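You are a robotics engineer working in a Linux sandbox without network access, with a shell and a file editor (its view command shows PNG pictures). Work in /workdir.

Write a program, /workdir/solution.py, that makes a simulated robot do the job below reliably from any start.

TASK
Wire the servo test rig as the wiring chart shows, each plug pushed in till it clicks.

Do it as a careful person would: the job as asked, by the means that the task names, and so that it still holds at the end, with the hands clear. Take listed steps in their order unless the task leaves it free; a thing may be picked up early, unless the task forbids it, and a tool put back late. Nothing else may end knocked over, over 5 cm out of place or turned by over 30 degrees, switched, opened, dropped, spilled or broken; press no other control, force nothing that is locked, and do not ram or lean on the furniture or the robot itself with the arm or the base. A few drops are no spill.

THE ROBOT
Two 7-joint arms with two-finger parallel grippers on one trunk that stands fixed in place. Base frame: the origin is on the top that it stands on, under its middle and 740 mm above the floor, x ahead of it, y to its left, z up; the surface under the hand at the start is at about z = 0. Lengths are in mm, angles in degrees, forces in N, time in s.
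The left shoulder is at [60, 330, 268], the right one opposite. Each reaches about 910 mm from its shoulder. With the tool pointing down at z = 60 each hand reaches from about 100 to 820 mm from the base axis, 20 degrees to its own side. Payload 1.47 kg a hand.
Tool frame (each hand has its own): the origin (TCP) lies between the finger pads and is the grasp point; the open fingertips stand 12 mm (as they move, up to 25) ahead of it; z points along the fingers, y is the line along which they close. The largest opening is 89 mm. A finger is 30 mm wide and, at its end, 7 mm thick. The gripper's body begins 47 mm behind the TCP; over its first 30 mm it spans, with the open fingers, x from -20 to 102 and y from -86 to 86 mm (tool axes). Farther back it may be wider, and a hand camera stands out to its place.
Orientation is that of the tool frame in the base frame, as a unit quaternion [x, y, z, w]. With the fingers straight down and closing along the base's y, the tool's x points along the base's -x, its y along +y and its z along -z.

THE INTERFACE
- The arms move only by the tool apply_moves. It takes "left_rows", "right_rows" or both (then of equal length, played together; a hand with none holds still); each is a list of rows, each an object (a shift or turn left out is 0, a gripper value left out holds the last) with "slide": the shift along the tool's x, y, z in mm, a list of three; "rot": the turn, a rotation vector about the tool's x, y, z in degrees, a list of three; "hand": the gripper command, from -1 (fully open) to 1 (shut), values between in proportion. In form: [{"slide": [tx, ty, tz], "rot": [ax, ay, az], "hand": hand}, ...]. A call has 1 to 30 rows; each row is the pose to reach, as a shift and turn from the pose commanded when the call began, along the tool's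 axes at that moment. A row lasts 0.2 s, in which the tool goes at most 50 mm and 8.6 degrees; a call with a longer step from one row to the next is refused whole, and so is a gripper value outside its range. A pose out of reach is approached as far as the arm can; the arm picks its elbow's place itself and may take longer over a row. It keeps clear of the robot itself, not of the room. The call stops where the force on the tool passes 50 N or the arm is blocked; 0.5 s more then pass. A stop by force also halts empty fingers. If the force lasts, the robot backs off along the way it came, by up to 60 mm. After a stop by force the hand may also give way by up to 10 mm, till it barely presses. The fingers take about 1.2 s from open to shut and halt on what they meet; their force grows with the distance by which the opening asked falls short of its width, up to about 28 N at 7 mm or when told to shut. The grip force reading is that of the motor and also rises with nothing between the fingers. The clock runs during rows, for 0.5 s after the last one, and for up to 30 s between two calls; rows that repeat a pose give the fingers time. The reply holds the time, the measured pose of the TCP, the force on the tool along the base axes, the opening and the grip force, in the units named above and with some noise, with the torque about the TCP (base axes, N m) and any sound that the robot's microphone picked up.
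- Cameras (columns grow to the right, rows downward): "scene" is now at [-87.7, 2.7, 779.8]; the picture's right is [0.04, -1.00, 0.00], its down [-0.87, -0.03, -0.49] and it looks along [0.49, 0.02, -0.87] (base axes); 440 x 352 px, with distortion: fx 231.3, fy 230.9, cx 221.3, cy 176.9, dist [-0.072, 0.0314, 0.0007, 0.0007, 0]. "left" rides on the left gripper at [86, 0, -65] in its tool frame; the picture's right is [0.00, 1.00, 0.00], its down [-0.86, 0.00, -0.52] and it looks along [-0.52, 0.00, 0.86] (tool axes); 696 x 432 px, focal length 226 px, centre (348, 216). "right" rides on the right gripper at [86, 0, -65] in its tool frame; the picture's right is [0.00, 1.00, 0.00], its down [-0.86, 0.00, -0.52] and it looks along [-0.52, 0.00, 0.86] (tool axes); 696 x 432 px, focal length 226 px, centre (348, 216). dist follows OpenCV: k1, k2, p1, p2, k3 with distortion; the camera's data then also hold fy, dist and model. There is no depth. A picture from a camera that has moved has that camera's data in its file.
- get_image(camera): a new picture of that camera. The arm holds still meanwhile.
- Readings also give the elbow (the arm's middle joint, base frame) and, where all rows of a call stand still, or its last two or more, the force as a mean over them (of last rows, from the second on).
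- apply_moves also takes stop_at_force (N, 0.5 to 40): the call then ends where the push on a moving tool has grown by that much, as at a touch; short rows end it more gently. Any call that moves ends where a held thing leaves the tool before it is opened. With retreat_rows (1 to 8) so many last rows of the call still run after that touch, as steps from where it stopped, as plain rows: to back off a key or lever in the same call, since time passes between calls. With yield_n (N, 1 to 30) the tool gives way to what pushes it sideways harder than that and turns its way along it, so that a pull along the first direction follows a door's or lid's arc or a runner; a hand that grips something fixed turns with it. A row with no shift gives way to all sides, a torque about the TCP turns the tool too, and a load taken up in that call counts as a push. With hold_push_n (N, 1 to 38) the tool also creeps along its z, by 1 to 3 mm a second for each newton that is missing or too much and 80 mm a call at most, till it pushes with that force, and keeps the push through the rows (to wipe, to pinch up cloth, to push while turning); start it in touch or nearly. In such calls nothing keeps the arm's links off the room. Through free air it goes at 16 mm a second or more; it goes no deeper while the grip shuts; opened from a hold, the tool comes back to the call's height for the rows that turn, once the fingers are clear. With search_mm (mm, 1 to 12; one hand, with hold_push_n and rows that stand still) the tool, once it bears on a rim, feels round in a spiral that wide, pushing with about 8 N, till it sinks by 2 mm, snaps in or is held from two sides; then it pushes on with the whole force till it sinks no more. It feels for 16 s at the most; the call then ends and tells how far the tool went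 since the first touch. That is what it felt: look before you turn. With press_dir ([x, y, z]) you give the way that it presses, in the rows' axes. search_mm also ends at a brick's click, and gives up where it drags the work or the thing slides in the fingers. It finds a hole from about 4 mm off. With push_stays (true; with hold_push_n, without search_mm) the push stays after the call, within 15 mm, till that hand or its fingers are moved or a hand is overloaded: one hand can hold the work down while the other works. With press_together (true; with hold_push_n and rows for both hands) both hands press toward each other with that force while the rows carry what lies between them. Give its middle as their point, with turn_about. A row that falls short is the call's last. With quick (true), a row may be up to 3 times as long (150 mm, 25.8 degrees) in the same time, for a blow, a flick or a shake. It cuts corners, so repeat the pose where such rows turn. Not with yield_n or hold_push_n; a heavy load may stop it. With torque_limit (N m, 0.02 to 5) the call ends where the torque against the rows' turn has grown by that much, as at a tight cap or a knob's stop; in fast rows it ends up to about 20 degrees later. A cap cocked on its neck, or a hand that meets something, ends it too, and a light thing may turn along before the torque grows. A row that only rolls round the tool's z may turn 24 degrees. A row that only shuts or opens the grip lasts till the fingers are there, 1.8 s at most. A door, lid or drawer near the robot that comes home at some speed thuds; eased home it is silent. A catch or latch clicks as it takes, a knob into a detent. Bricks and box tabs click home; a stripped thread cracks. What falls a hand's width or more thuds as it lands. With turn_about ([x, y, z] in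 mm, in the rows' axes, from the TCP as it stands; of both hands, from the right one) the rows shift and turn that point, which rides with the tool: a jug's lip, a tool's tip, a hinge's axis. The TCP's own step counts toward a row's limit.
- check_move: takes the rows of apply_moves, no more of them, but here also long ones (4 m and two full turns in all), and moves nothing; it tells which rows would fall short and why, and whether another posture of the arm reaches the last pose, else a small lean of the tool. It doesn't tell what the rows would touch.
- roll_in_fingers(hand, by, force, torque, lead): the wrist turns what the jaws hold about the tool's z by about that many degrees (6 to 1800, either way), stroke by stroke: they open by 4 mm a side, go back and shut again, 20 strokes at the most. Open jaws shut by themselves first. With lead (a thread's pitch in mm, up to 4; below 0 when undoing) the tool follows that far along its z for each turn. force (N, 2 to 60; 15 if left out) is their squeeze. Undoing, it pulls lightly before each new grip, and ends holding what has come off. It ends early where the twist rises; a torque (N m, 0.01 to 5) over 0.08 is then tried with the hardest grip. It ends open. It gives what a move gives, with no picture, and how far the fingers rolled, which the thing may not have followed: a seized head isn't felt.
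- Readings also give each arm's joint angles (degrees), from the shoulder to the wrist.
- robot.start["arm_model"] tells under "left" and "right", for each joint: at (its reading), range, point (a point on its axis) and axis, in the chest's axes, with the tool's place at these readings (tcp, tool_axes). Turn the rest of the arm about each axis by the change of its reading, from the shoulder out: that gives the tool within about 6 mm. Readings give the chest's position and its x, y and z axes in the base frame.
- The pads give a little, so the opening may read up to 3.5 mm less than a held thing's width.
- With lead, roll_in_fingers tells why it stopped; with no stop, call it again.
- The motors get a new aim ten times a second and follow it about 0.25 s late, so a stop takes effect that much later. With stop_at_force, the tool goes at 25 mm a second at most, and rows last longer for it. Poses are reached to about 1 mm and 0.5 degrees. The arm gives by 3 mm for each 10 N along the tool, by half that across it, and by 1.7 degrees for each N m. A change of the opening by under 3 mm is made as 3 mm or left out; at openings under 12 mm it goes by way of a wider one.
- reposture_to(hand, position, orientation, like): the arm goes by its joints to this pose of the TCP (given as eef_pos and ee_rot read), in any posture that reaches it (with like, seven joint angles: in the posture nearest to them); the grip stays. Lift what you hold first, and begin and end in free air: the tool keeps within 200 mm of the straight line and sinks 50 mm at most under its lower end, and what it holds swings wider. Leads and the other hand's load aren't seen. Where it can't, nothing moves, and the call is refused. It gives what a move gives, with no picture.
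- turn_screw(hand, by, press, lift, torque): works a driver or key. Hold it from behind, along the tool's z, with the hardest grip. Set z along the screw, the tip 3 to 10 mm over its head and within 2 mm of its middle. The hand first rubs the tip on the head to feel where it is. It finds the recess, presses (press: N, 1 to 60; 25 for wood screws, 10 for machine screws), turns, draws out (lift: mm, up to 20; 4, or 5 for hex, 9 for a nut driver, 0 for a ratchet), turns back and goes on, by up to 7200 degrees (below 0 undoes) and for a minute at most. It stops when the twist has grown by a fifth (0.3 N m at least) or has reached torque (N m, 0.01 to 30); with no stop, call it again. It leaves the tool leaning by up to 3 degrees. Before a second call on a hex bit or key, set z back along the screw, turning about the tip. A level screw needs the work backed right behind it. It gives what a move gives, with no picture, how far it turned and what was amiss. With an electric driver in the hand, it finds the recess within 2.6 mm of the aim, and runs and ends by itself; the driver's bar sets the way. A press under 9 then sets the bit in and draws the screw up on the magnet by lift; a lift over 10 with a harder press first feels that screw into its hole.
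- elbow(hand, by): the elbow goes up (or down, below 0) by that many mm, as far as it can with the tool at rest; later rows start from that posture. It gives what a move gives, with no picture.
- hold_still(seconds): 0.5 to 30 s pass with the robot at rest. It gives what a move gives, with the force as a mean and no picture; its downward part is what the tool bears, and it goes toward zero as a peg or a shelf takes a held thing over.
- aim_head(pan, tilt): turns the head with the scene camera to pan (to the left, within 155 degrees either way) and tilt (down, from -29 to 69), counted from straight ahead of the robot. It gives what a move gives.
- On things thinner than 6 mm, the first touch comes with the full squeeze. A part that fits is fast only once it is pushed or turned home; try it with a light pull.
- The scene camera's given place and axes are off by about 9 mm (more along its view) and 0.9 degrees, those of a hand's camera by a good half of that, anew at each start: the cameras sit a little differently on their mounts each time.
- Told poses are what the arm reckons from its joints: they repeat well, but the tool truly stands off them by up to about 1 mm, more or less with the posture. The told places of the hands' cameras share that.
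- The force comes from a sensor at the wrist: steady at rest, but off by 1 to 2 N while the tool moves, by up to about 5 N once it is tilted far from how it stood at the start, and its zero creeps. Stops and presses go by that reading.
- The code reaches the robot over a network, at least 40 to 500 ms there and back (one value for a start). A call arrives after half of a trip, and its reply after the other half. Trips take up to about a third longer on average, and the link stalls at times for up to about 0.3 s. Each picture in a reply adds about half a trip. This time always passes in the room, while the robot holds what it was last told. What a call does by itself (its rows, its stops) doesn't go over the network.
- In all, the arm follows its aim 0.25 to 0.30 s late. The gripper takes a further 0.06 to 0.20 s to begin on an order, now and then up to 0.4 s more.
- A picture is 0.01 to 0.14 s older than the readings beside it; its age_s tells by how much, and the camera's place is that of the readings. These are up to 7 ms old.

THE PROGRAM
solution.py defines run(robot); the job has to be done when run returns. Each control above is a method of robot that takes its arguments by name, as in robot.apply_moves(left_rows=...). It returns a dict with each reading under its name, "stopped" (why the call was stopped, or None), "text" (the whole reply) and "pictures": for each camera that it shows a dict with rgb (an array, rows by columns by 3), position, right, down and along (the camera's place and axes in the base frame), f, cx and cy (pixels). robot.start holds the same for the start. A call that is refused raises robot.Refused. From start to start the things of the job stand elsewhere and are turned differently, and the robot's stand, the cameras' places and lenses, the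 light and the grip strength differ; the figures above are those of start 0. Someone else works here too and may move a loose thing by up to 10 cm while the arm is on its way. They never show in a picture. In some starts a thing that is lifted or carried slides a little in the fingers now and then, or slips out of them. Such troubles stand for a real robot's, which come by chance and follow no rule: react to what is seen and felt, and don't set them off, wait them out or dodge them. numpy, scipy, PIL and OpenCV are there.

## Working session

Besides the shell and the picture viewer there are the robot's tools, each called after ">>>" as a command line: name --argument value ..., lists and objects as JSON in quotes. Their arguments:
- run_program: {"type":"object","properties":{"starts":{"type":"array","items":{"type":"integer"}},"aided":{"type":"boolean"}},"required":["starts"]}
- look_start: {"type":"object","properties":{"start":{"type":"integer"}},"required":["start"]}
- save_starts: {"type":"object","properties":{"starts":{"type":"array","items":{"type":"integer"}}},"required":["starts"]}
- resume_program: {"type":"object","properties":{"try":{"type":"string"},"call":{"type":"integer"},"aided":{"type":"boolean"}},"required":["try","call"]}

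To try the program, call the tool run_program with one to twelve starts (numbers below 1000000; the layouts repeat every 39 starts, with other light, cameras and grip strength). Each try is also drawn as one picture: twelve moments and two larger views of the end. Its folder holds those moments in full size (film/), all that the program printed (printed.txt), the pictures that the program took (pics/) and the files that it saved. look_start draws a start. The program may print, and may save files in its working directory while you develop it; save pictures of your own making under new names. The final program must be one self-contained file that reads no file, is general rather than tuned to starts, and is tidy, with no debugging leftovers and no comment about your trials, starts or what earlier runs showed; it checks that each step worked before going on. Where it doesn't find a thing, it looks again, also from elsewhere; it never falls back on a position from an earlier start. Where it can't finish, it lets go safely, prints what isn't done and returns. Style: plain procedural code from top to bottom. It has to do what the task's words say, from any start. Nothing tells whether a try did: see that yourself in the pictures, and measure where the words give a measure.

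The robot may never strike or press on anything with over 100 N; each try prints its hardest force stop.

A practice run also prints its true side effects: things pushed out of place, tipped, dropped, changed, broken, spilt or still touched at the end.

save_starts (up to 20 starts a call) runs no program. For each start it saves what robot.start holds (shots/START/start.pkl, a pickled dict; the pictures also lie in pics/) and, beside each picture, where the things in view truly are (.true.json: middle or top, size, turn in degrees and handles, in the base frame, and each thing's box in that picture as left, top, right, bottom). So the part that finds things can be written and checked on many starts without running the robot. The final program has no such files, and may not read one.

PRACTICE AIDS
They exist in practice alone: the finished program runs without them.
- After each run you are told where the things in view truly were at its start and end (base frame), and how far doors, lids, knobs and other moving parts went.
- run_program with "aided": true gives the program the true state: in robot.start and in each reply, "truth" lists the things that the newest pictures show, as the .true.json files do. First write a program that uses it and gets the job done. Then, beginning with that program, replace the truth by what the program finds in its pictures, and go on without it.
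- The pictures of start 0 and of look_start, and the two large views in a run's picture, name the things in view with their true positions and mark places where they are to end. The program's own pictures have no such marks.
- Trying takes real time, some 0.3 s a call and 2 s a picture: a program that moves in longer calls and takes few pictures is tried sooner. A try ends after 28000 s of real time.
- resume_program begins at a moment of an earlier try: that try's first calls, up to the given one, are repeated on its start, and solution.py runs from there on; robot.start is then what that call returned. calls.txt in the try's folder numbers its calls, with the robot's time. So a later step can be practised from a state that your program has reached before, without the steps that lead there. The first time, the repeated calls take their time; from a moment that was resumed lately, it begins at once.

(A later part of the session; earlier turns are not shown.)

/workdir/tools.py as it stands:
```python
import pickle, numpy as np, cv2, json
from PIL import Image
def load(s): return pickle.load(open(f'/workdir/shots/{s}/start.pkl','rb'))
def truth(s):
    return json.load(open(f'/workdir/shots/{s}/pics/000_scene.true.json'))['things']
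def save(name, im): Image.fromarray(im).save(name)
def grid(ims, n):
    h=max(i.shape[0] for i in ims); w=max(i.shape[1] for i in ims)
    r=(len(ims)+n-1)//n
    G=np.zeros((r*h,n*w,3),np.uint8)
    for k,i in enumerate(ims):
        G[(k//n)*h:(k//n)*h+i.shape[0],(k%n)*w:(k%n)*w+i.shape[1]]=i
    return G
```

View /workdir/tmp/scene0.png

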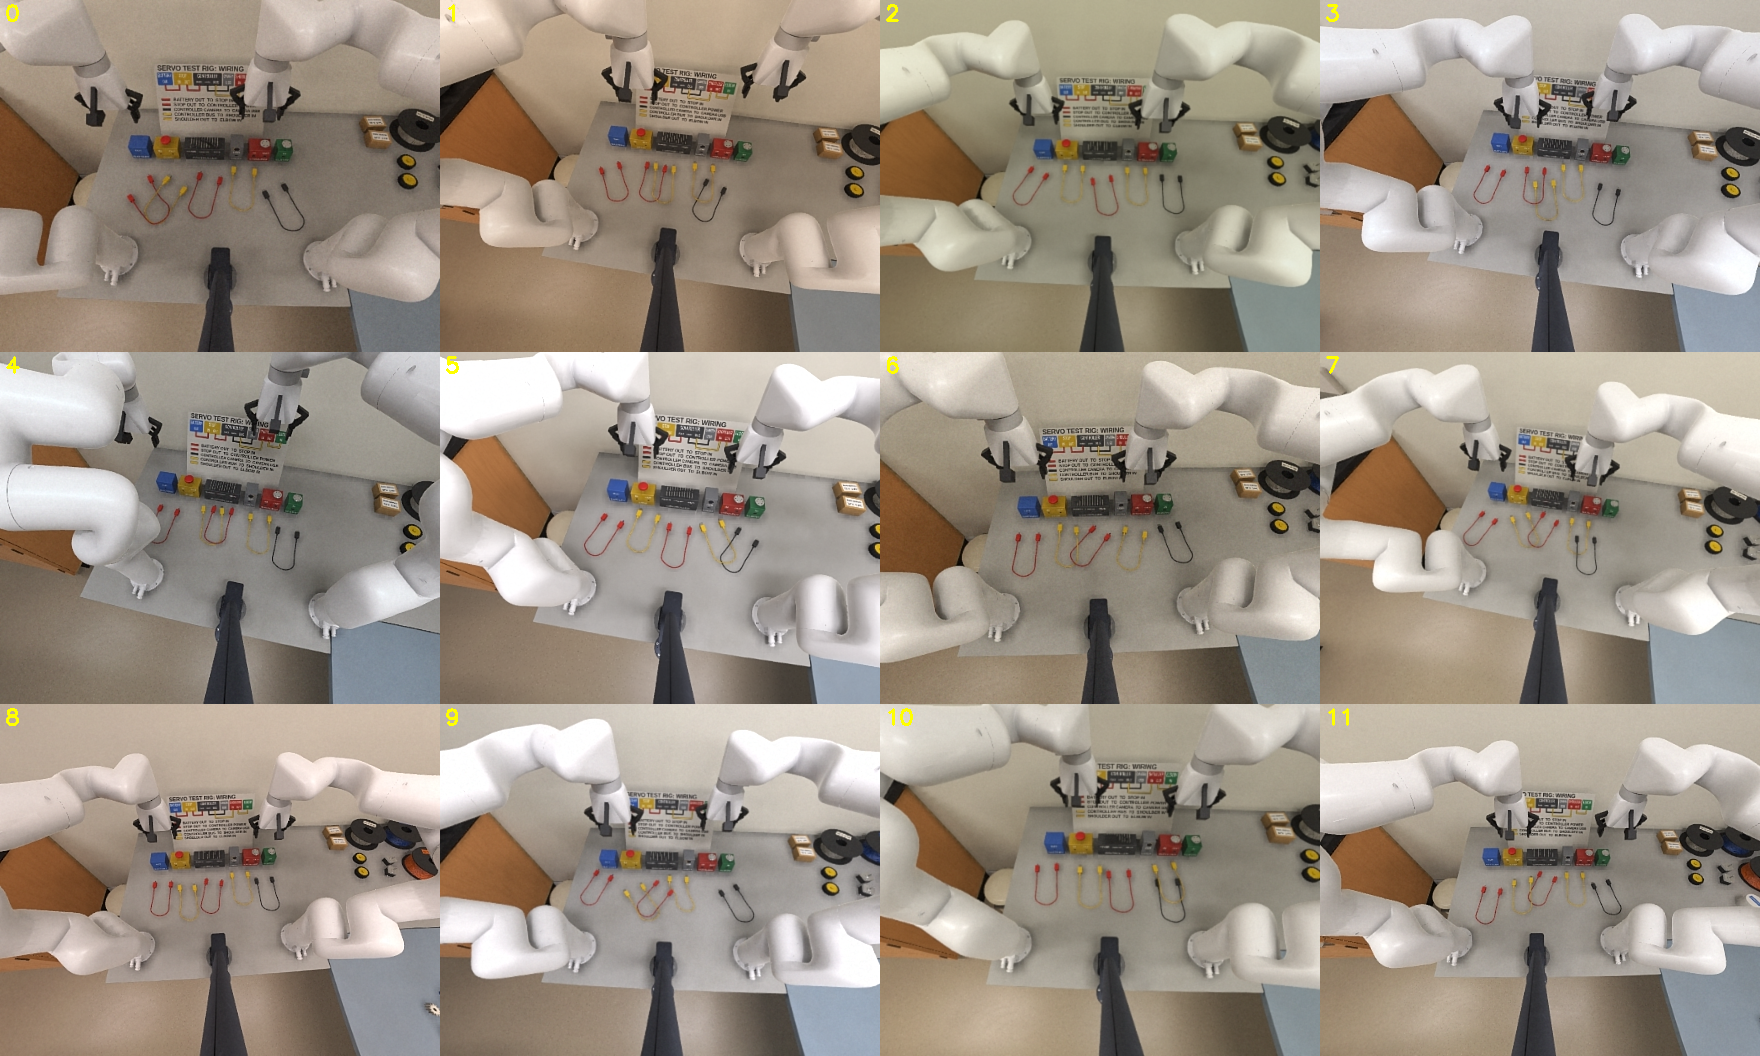

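View /workdir/tmp/a.png

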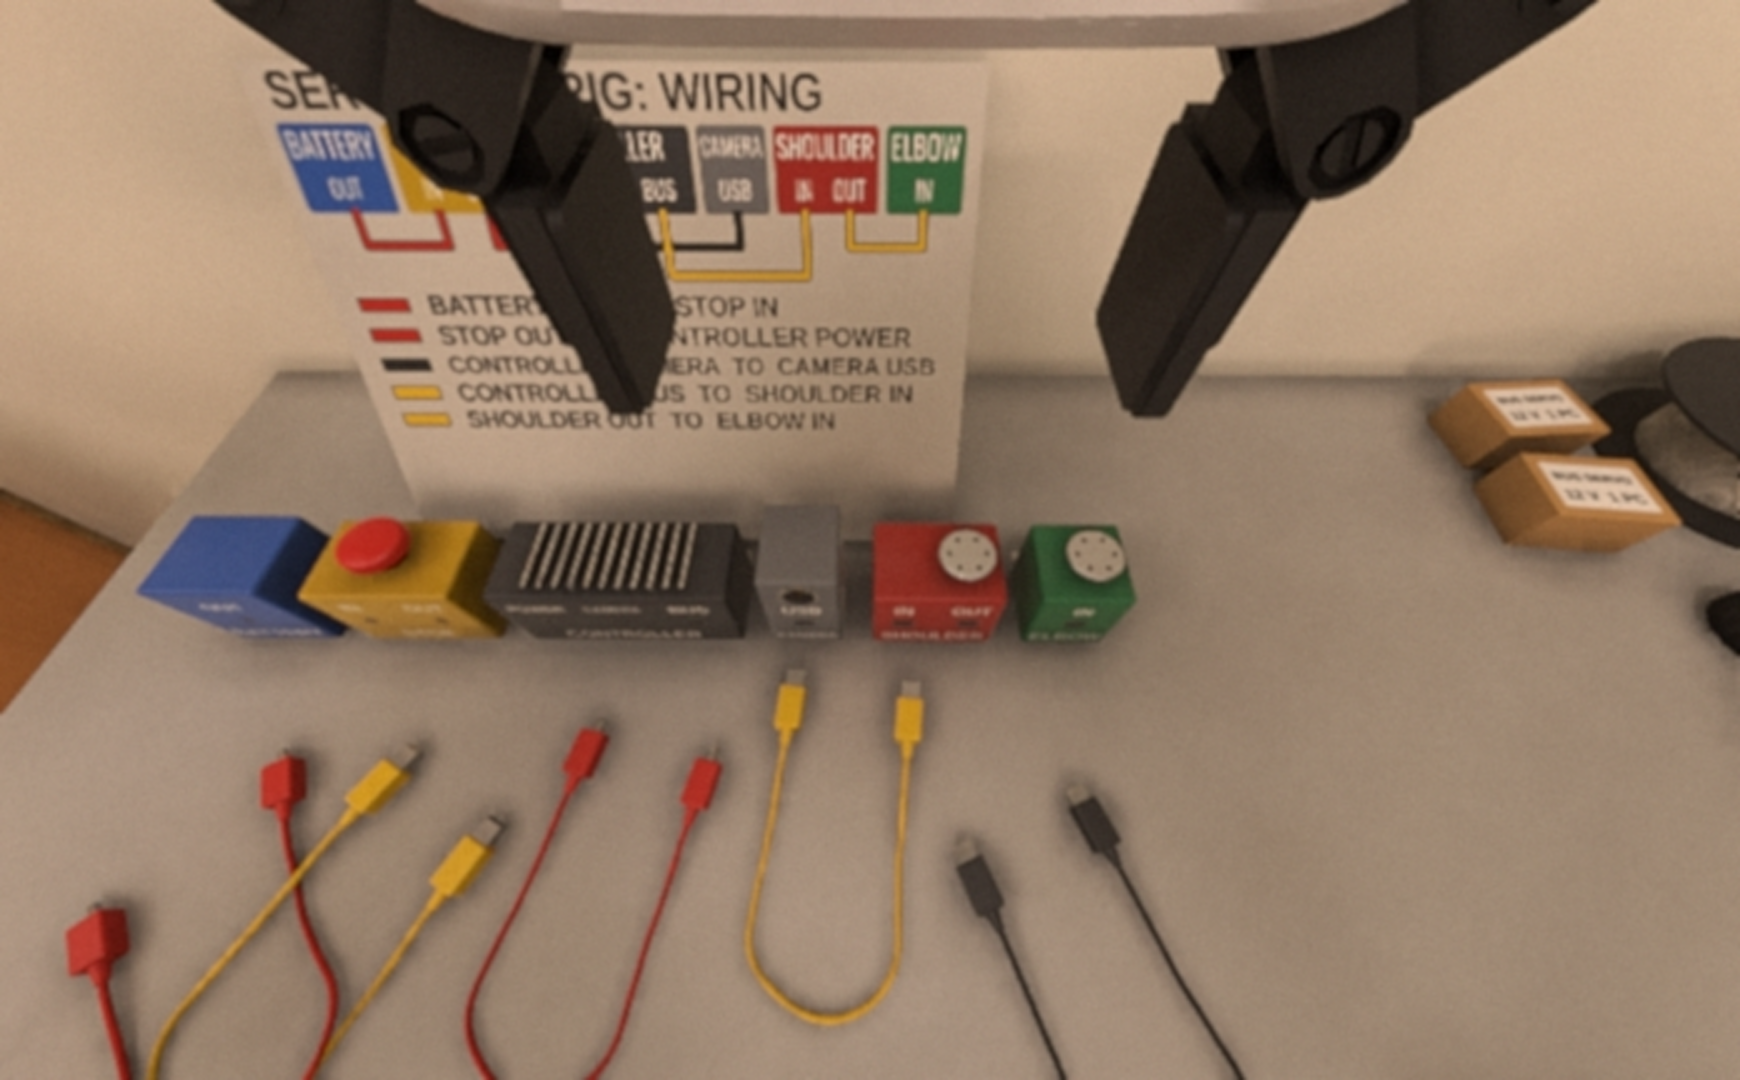

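View /workdir/tmp/scene12.png

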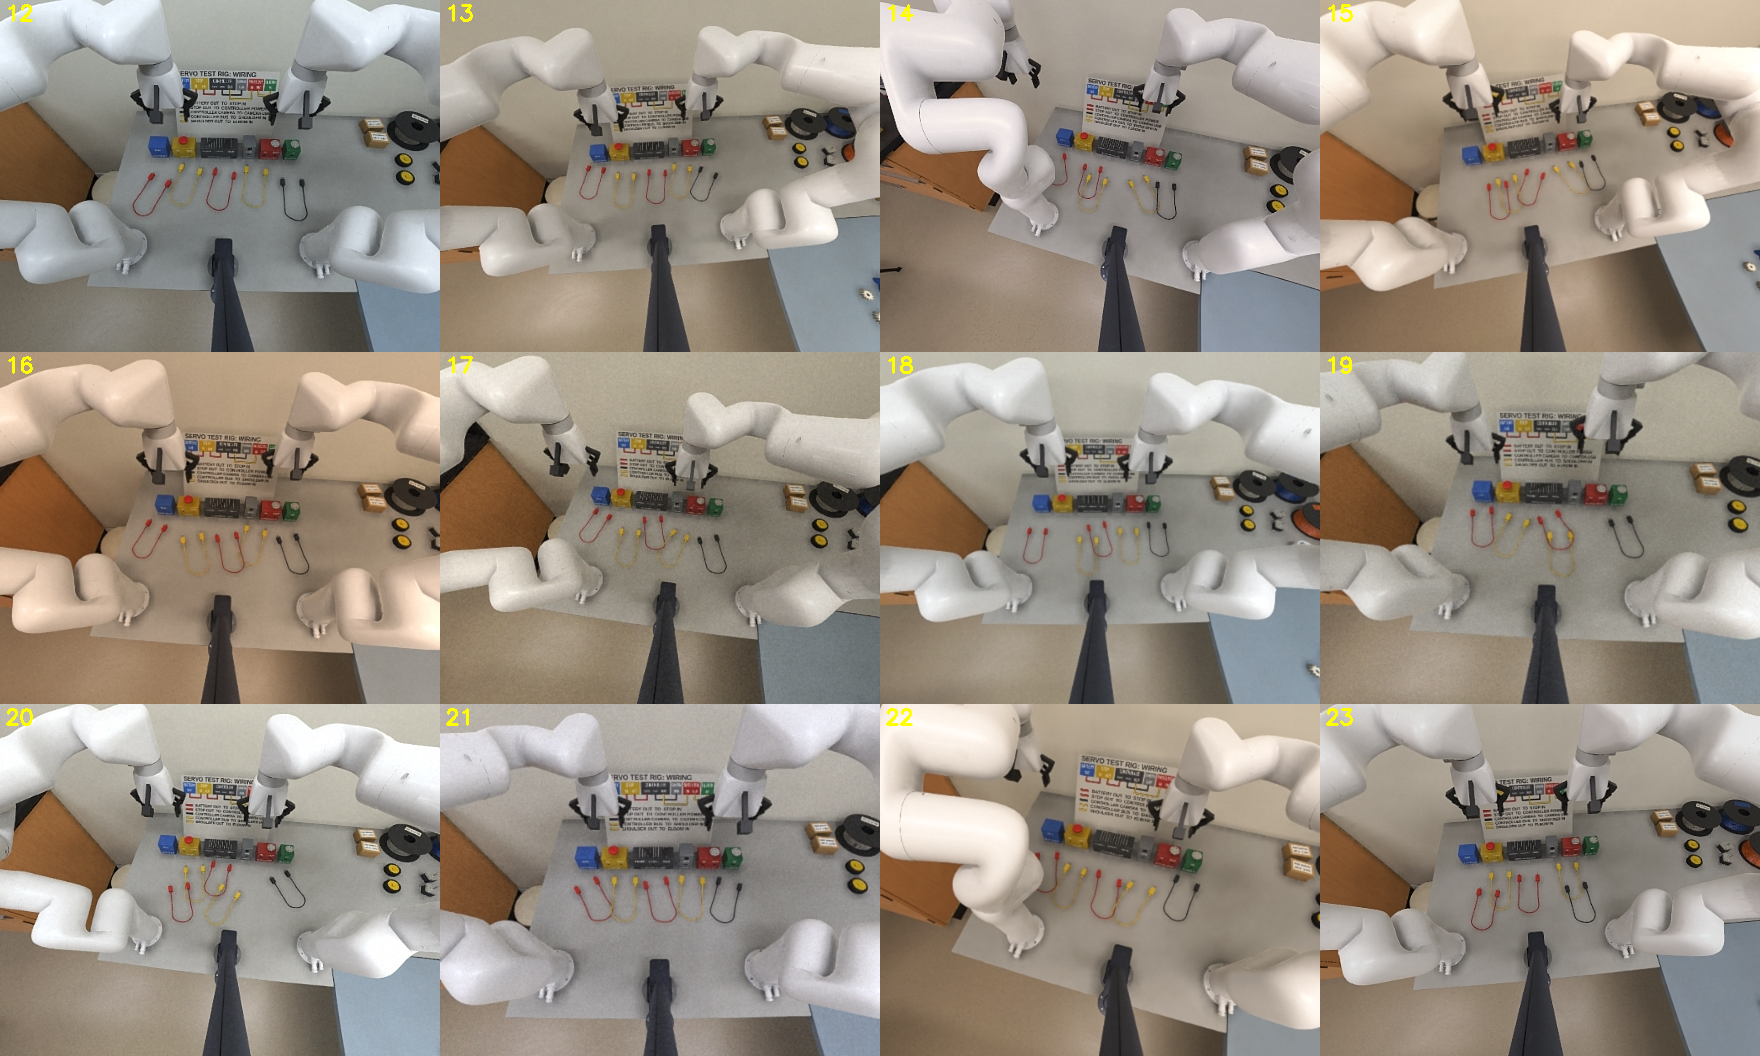

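View /workdir/tmp/scene24.png

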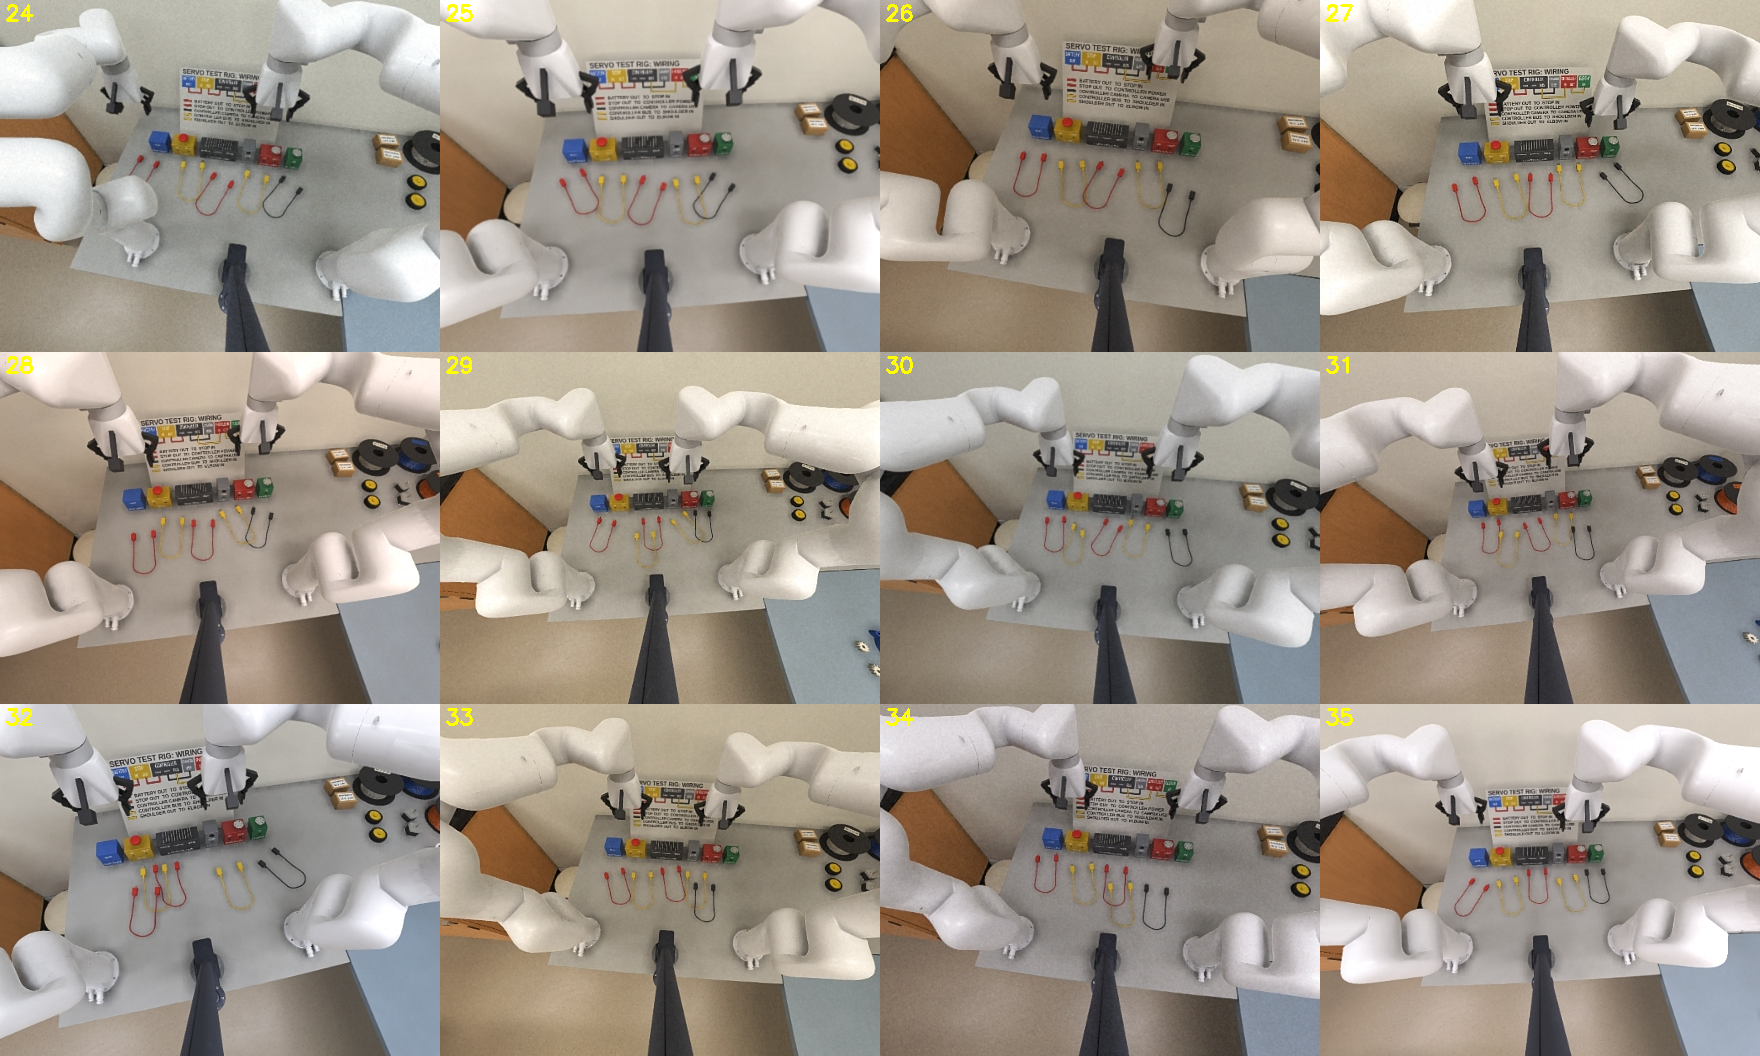

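```bash
cd /workdir; python3 -c "
from tools import *
for s in range(39):
    T=truth(s); d=load(s)
    print(s, 'chart',[ (t['centre'],t['yaw']) for t in T if 'chart' in t['name']], d['left_eef_pos'],d['right_eef_pos'], set(t['name'] for t in T)-{'wiring chart','power lead','bus lead','camera lead','power plug','bus plug','camera plug'})
    print('    ',' '.join('%s(%d,%d,%d|%d,%d)'%(t['name'][0],*t['centre'],t['yaw']+90,t['tilt']) for t in T if 'plug' in t['name']))
"
```

```text
0 chart [([625.0, 50.0, 133.0], -90.0)] [363.6, 285.8, 319.0] [378.7, -98.5, 325.4] set()
     p(363,88,7|-13,90) p(345,10,7|-13,90) b(343,212,8|-29,87) b(301,143,7|-27,90) c(291,-160,7|24,90) c(323,-234,7|24,90) p(262,333,7|40,90) p(344,275,7|30,90) b(394,-42,7|-6,90) b(387,-122,7|-6,90)
1 chart [([617.0, 2.0, 133.0], -90.0)] [366.7, 137.8, 374.7] [439.4, -220.9, 371.2] set()
     p(358,127,7|-4,90) p(350,47,7|-5,90) b(359,89,7|6,90) b(354,9,7|3,90) c(310,-134,7|-21,90) c(282,-208,7|-21,90) p(301,318,7|28,90) p(339,248,7|28,90) b(382,-81,7|0,90) b(382,-161,7|0,90)
2 chart [([625.0, 0.0, 133.0], -90.0)] [410.2, 214.9, 287.9] [362.6, -147.3, 321.3] set()
     p(328,49,7|12,90) p(345,-29,7|12,90) b(393,177,7|0,90) b(392,97,7|0,90) c(355,-251,7|-2,90) c(351,-331,7|-2,90) p(381,330,7|-24,90) p(349,257,7|-24,90) b(389,-100,7|-1,90) b(389,-180,7|-1,90)
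3 chart [([620.0, -4.0, 133.0], -92.0)] [369.5, 128.0, 300.9] [443.2, -133.5, 289.5] set()
     p(357,137,7|3,90) p(361,57,7|3,90) b(289,89,7|12,90) b(306,10,7|12,90) c(313,-193,7|-13,90) c(295,-271,7|-13,90) p(343,320,7|-11,90) p(327,241,7|-11,90) b(391,-27,7|6,90) b(399,-107,7|6,90)
4 chart [([616.0, 97.0, 133.0], -90.0)] [426.7, 390.6, 304.8] [462.1, -23.1, 371.8] set()
     p(391,146,7|-6,90) p(397,68,7|-4,90) b(385,190,7|10,90) b(390,109,7|11,90) c(344,-135,7|-4,90) c(339,-215,7|-4,90) p(353,378,7|-5,90) p(346,299,7|-5,90) b(387,-16,7|3,90) b(392,-96,7|3,90)
5 chart [([625.0, 0.0, 133.0], -90.0)] [435.6, 158.1, 301.2] [428.7, -173.8, 278.3] set()
     p(348,47,7|-5,90) p(341,-33,7|-5,90) b(393,177,7|-9,90) b(381,98,7|-9,90) c(368,-224,8|-27,88) c(324,-291,7|-28,90) p(355,315,7|-19,90) p(329,240,7|-19,90) b(362,-86,7|23,90) b(394,-159,7|23,90)
6 chart [([625.0, 0.0, 133.0], -90.0)] [345.6, 184.3, 358.3] [369.3, -130.6, 312.7] set()
     p(375,17,7|-41,90) p(336,-41,7|-36,90) b(388,149,7|0,90) b(373,82,8|6,88) c(367,-262,7|11,90) c(383,-341,7|11,90) p(346,315,7|-1,90) p(345,235,7|-1,90) b(367,-116,7|-18,90) b(343,-193,7|-18,90)
7 chart [([621.0, 46.0, 133.0], -92.0)] [374.6, 271.9, 315.0] [385.5, -69.8, 302.8] set()
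     p(396,83,7|-20,90) p(362,12,7|-20,90) b(344,222,7|31,90) b(381,153,7|31,88) c(294,-92,8|5,88) c(302,-172,7|6,90) p(349,379,7|-22,90) p(319,304,7|-22,90) b(386,-60,7|-2,90) b(384,-140,7|-2,90)
8 chart [([625.0, 0.0, 133.0], -90.0)] [419.1, 195.9, 275.1] [408.7, -217.3, 271.6] set()
     p(356,45,7|-12,90) p(343,-30,7|-11,90) b(330,174,7|9,90) b(324,101,7|8,90) c(344,-206,7|3,90) c(348,-286,7|3,90) p(353,300,7|-1,90) p(351,220,7|-1,90) b(385,-86,7|1,90) b(387,-166,7|1,90)
9 chart [([623.0, -5.0, 133.0], -92.0)] [358.4, 156.9, 345.7] [429.7, -171.5, 305.0] set()
     p(364,46,7|-35,90) p(316,-21,7|-35,90) b(304,175,7|37,90) b(342,106,7|31,90) c(321,-252,7|25,90) c(355,-325,7|25,90) p(411,339,7|-21,90) p(382,264,7|-21,90) b(390,-16,7|-1,90) b(388,-96,7|-1,90)
10 chart [([625.0, -50.0, 133.0], -90.0)] [452.8, 95.5, 278.6] [406.1, -220.8, 289.2] set()
     p(344,4,7|5,90) p(351,-75,7|5,90) b(362,120,7|3,90) b(366,40,7|3,90) c(311,-187,7|4,90) c(316,-267,7|4,90) p(365,296,7|6,90) p(374,217,7|6,90) b(377,-181,7|11,90) b(392,-260,7|11,90)
11 chart [([624.0, -60.0, 133.0], -92.0)] [383.6, 78.4, 302.3] [374.8, -273.0, 320.2] set()
     p(390,-15,7|-25,90) p(359,-89,7|-24,90) b(339,109,7|-1,90) b(355,28,7|-2,89) c(322,-277,7|15,90) c(342,-355,7|15,90) p(303,253,7|-8,90) p(293,173,7|-8,90) b(384,-149,7|-1,90) b(382,-229,7|-1,90)
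12 chart [([625.0, 0.0, 133.0], -90.0)] [356.6, 161.1, 340.9] [349.9, -176.7, 340.1] set()
     p(372,38,7|-12,90) p(355,-40,7|-12,90) b(391,179,7|-14,90) b(372,101,7|-14,90) c(329,-239,7|-1,90) c(328,-319,7|-1,90) p(343,300,7|-23,90) p(312,226,7|-23,90) b(387,-93,7|-8,90) b(375,-173,7|-8,90)
13 chart [([625.0, 0.0, 133.0], -90.0)] [359.8, 154.0, 333.6] [430.0, -170.3, 301.2] set()
     p(359,28,7|-7,90) p(349,-51,7|-7,90) b(350,184,7|-5,90) b(342,104,7|-5,90) c(358,-231,7|-30,90) c(318,-300,7|-30,90) p(406,336,7|-12,90) p(389,258,7|-12,90) b(382,-98,7|-13,90) b(364,-176,7|-13,90)
14 chart [([625.0, 100.0, 133.0], -90.0)] [444.3, 470.9, 368.3] [462.6, -20.7, 327.4] set()
     p(342,232,7|4,90) p(348,152,7|4,90) b(291,194,7|-5,90) b(290,113,7|-4,90) c(336,-132,8|6,87) c(347,-210,7|7,90) p(344,427,7|25,90) p(377,354,7|25,90) b(310,-9,7|34,90) b(355,-75,7|34,90)
15 chart [([623.0, -49.0, 133.0], -88.0)] [379.6, 96.5, 375.4] [410.6, -213.7, 271.9] set()
     p(353,-20,7|-25,90) p(318,-92,7|-26,90) b(327,119,7|5,90) b(332,40,8|7,88) c(346,-289,8|-2,87) c(371,-360,7|6,90) p(307,163,7|0,90) p(306,83,7|1,90) b(342,-160,7|23,90) b(353,-239,7|27,90)
16 chart [([625.0, -5.0, 133.0], -91.0)] [353.7, 168.7, 337.7] [426.8, -178.8, 301.2] set()
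     p(333,36,7|16,90) p(351,-46,7|14,88) b(315,179,7|17,90) b(339,103,7|17,90) c(339,-228,7|14,90) c(359,-305,7|14,90) p(392,347,7|-17,90) p(368,271,7|-17,90) b(390,-90,7|-14,90) b(370,-167,7|-14,90)
17 chart [([625.0, 100.0, 133.0], -90.0)] [332.5, 321.9, 352.1] [390.0, -33.0, 277.8] set()
     p(378,146,7|11,90) p(393,67,7|11,90) b(304,240,7|2,90) b(306,160,7|2,90) c(300,-121,7|17,90) c(323,-197,7|17,90) p(399,396,7|-18,90) p(374,320,7|-18,90) b(328,2,8|-29,86) b(308,-62,7|-17,90)
18 chart [([625.0, 0.0, 133.0], -90.0)] [365.7, 140.5, 356.1] [362.4, -148.3, 335.2] set()
     p(350,41,7|12,90) p(367,-38,7|12,90) b(287,82,7|1,90) b(282,3,7|0,88) c(363,-256,7|-2,90) c(360,-336,7|-2,90) p(333,328,7|-2,90) p(330,248,7|-2,90) b(333,-111,7|-2,90) b(331,-191,7|-1,90)
19 chart [([628.0, 2.0, 133.0], -90.0)] [411.2, 212.9, 288.1] [370.4, -128.3, 369.3] set()
     p(358,34,7|25,90) p(392,-39,7|25,90) b(369,163,7|-18,90) b(344,87,7|-18,90) c(355,-253,7|14,90) c(375,-331,7|14,90) p(385,318,7|11,90) p(399,239,7|11,90) b(291,-7,7|4,90) b(296,-87,7|4,90)
20 chart [([632.0, 58.0, 133.0], -90.0)] [388.0, 251.4, 329.7] [384.9, -74.1, 319.1] set()
     p(400,101,7|-9,90) p(387,22,7|-9,90) b(357,225,7|8,90) b(370,146,7|10,90) c(340,-178,7|31,90) c(382,-247,7|31,90) p(253,275,7|17,90) p(276,199,8|17,88) b(285,49,7|-24,90) b(253,-24,7|-24,90)
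21 chart [([625.0, 0.0, 133.0], -90.0)] [433.4, 162.4, 267.5] [352.4, -172.2, 340.8] set()
     p(368,51,7|14,90) p(387,-27,7|14,90) b(388,170,7|2,90) b(388,90,7|0,90) c(386,-227,7|-20,90) c(359,-303,7|-20,90) p(347,306,7|33,90) p(388,239,7|31,90) b(396,-85,7|-6,90) b(387,-164,7|-6,90)
22 chart [([625.0, 102.0, 133.0], -88.0)] [451.9, 392.5, 305.5] [387.0, -60.0, 279.5] set()
     p(341,149,7|8,90) p(322,65,7|7,90) b(338,275,7|-6,90) b(335,206,7|-5,90) c(398,-143,7|-13,90) c(379,-221,7|-13,90) p(356,409,7|18,90) p(380,332,7|15,90) b(325,23,7|-21,88) b(323,-61,7|-19,90)
23 chart [([625.0, 0.0, 133.0], -90.0)] [371.6, 122.5, 370.1] [355.9, -163.4, 373.2] set()
     p(342,54,7|-3,90) p(337,-26,7|-3,90) b(367,178,7|0,90) b(367,98,7|0,90) c(272,-149,7|7,89) c(282,-228,7|7,90) p(291,230,7|-11,90) p(276,150,8|-10,88) b(388,-126,7|0,90) b(388,-206,7|0,90)
24 chart [([625.0, 100.0, 133.0], -90.0)] [413.8, 395.1, 277.0] [389.3, -42.6, 337.4] set()
     p(357,127,7|-20,90) p(329,52,7|-20,90) b(393,261,7|5,90) b(400,182,7|5,90) c(383,-150,7|-31,90) c(341,-218,7|-31,90) p(394,453,7|-12,90) p(376,375,7|-12,90) b(388,-7,7|-9,90) b(376,-86,7|-9,90)
25 chart [([626.0, -5.0, 133.0], -92.0)] [348.1, 179.8, 373.1] [353.2, -167.2, 372.3] set()
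     p(348,30,7|-23,90) p(317,-44,7|-23,90) b(357,179,7|0,90) b(357,99,7|0,90) c(346,-229,7|-36,90) c(297,-291,7|-41,90) p(356,322,7|28,90) p(394,252,7|28,90) b(329,-91,7|5,90) b(336,-169,7|2,88)
26 chart [([625.0, 50.0, 133.0], -90.0)] [374.2, 272.2, 315.8] [510.5, -88.2, 298.1] set()
     p(353,84,7|-21,90) p(334,5,7|-19,90) b(337,225,7|16,90) b(350,148,7|18,90) c(298,-168,7|-13,90) c(279,-246,7|-14,90) p(355,377,7|2,90) p(359,297,7|2,90) b(371,-53,7|8,90) b(382,-132,7|8,90)
27 chart [([624.0, -52.0, 133.0], -91.0)] [374.8, 113.0, 355.3] [397.5, -238.0, 273.5] set()
     p(365,-5,7|-4,90) p(359,-84,7|-4,90) b(349,127,7|15,90) b(370,49,7|15,90) c(354,-293,7|30,90) c(395,-362,7|30,90) p(340,285,7|19,90) p(366,209,7|19,90) b(399,-121,7|-1,90) b(399,-201,7|-1,90)
28 chart [([625.0, 0.0, 133.0], -90.0)] [354.3, 166.1, 356.4] [423.6, -186.2, 303.7] set()
     p(345,37,7|-7,90) p(335,-42,7|-7,90) b(371,163,7|-7,90) b(362,83,7|-7,90) c(376,-220,8|-20,88) c(342,-291,7|-25,90) p(311,283,7|3,90) p(315,203,7|3,90) b(375,-86,7|20,90) b(391,-159,7|21,90)
29 chart [([626.0, 2.0, 133.0], -91.0)] [429.9, 171.8, 284.4] [374.9, -112.0, 302.9] set()
     p(370,54,7|3,90) p(374,-26,7|3,90) b(291,87,7|2,90) b(295,7,7|3,88) c(407,-217,8|-6,88) c(396,-291,7|-4,90) p(386,280,7|-14,90) p(367,203,7|-14,90) b(357,-97,7|34,90) b(403,-163,7|33,90)
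30 chart [([627.0, -4.0, 133.0], -91.0)] [419.1, 197.2, 286.0] [364.3, -143.0, 355.9] set()
     p(391,32,7|-21,90) p(360,-35,7|-23,90) b(352,178,7|-5,90) b(322,134,7|9,90) c(360,-253,7|6,90) c(369,-332,7|6,90) p(374,309,7|8,90) p(385,230,7|8,90) b(399,-84,7|-13,90) b(381,-161,7|-13,90)
31 chart [([630.0, 16.0, 133.0], -89.0)] [364.0, 144.5, 317.6] [371.7, -123.3, 374.1] set()
     p(360,41,7|15,90) p(381,-36,7|15,90) b(326,162,7|-7,90) b(316,82,7|-7,90) c(310,-196,7|-4,90) c(304,-276,7|-4,90) p(387,255,7|8,90) p(398,175,7|8,90) b(398,-120,7|-6,90) b(390,-200,7|-6,90)
32 chart [([625.0, 0.0, 133.0], -90.0)] [356.6, 162.3, 351.8] [371.5, -123.9, 312.7] set()
     p(388,124,7|-3,90) p(384,44,7|-3,90) b(384,170,7|0,90) b(385,90,7|0,90) c(327,-268,7|33,90) c(371,-335,7|33,90) p(310,204,7|-11,90) p(296,125,8|-11,88) b(328,-104,7|6,90) b(336,-183,7|6,90)
33 chart [([625.0, 0.0, 133.0], -90.0)] [433.7, 162.5, 292.9] [438.5, -148.3, 270.3] set()
     p(372,36,7|13,90) p(390,-42,7|13,90) b(339,168,7|8,90) b(349,89,7|8,90) c(305,-119,7|-1,90) c(303,-200,7|-1,90) p(328,296,7|23,90) p(359,222,7|23,90) b(365,-82,7|-1,90) b(363,-162,7|-1,90)
34 chart [([615.0, -6.0, 133.0], -90.0)] [433.7, 161.3, 286.1] [414.3, -205.5, 299.2] set()
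     p(368,33,7|1,90) p(369,-47,7|1,90) b(350,175,7|14,90) b(369,97,7|14,90) c(295,-134,7|-4,90) c(290,-214,7|-4,90) p(383,333,7|9,90) p(396,254,7|9,90) b(286,10,7|10,88) b(297,-68,7|7,90)
35 chart [([615.0, 5.0, 133.0], -90.0)] [448.9, 243.5, 300.7] [366.4, -136.7, 328.7] set()
     p(397,42,7|1,90) p(398,-38,7|1,90) b(343,180,7|12,90) b(359,101,7|12,90) c(383,-234,7|0,90) c(383,-314,7|0,90) p(360,309,7|-28,90) p(323,238,7|-28,90) b(343,-98,7|11,90) b(357,-176,7|11,90)
36 chart [([629.0, -13.0, 133.0], -91.0)] [420.3, 192.8, 295.0] [434.8, -159.0, 288.9] set()
     p(340,57,7|-3,90) p(314,6,7|4,90) b(391,170,7|-4,88) b(375,96,7|-7,90) c(373,-218,7|10,90) c(387,-297,7|10,90) p(349,291,7|33,90) p(394,225,7|34,90) b(361,-116,7|-35,90) b(305,-166,7|-35,90)
37 chart [([625.0, 0.0, 133.0], -90.0)] [426.0, 180.8, 289.9] [417.7, -199.9, 307.1] set()
     p(349,32,7|21,90) p(377,-43,7|21,90) b(359,173,7|-34,90) b(315,107,7|-34,90) c(315,-234,7|35,90) c(361,-299,7|35,90) p(397,323,7|-8,90) p(386,243,7|-8,90) b(279,-73,7|27,90) b(315,-144,7|27,90)
38 chart [([625.0, 0.0, 133.0], -90.0)] [436.2, 155.1, 277.0] [427.2, -179.1, 292.6] set()
     p(345,27,7|6,90) p(353,-53,7|6,90) b(389,158,7|-13,90) b(371,80,7|-13,90) c(269,-127,7|11,90) c(285,-206,7|11,90) p(373,341,7|-23,90) p(341,268,7|-23,90) b(400,-104,7|-5,90) b(393,-184,7|-5,90)
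```

```bash
cd /workdir; cat >> tools.py <<'E'
def proj(p, P):
    P=np.asarray(P,float); d=P-np.asarray(p['position'])
    x=d@np.asarray(p['right']); y=d@np.asarray(p['down']); z=d@np.asarray(p['along'])
    x=x/z; y=y/z
    if 'dist' in p and p['dist'] is not None:
        k1,k2,p1,p2,k3=p['dist']; r2=x*x+y*y; s=1+k1*r2+k2*r2*r2+k3*r2**3
        x,y=x*s+2*p1*x*y+p2*(r2+2*x*x), y*s+p1*(r2+2*y*y)+2*p2*x*y
    return np.stack([x*p['f']+p['cx'], y*p.get('fy',p['f'])+p['cy']],-1)
def rect(p,o,u,v,nu,nv):
    a,b=np.meshgrid(np.arange(nu),np.arange(nv))
    P=np.asarray(o)+a[...,None]*np.asarray(u)+b[...,None]*np.asarray(v)
    q=proj(p,P).astype(np.float32)
    return cv2.remap(p['rgb'],q[...,0],q[...,1],cv2.INTER_CUBIC)
E
python3 -c "
from tools import *
ims=[]
for s in range(39):
    d=load(s); c=[t for t in truth(s) if 'chart' in t['name']][0]['centre']
    A=[rect(d['pictures'][k],[c[0]+35,c[1]+220,280],[0,-1,0],[-0.3,0,-0.95],440,260) for k in ('left','right')]
    im=np.maximum(A[0],A[1]).copy()
    cv2.putText(im,str(s),(5,20),0,0.7,(255,0,0),2)
    ims.append(im)
save('tmp/a.png',grid(ims[:20],4)); save('tmp/b.png',grid(ims[20:],4))
"
```

```text
(no output)
```

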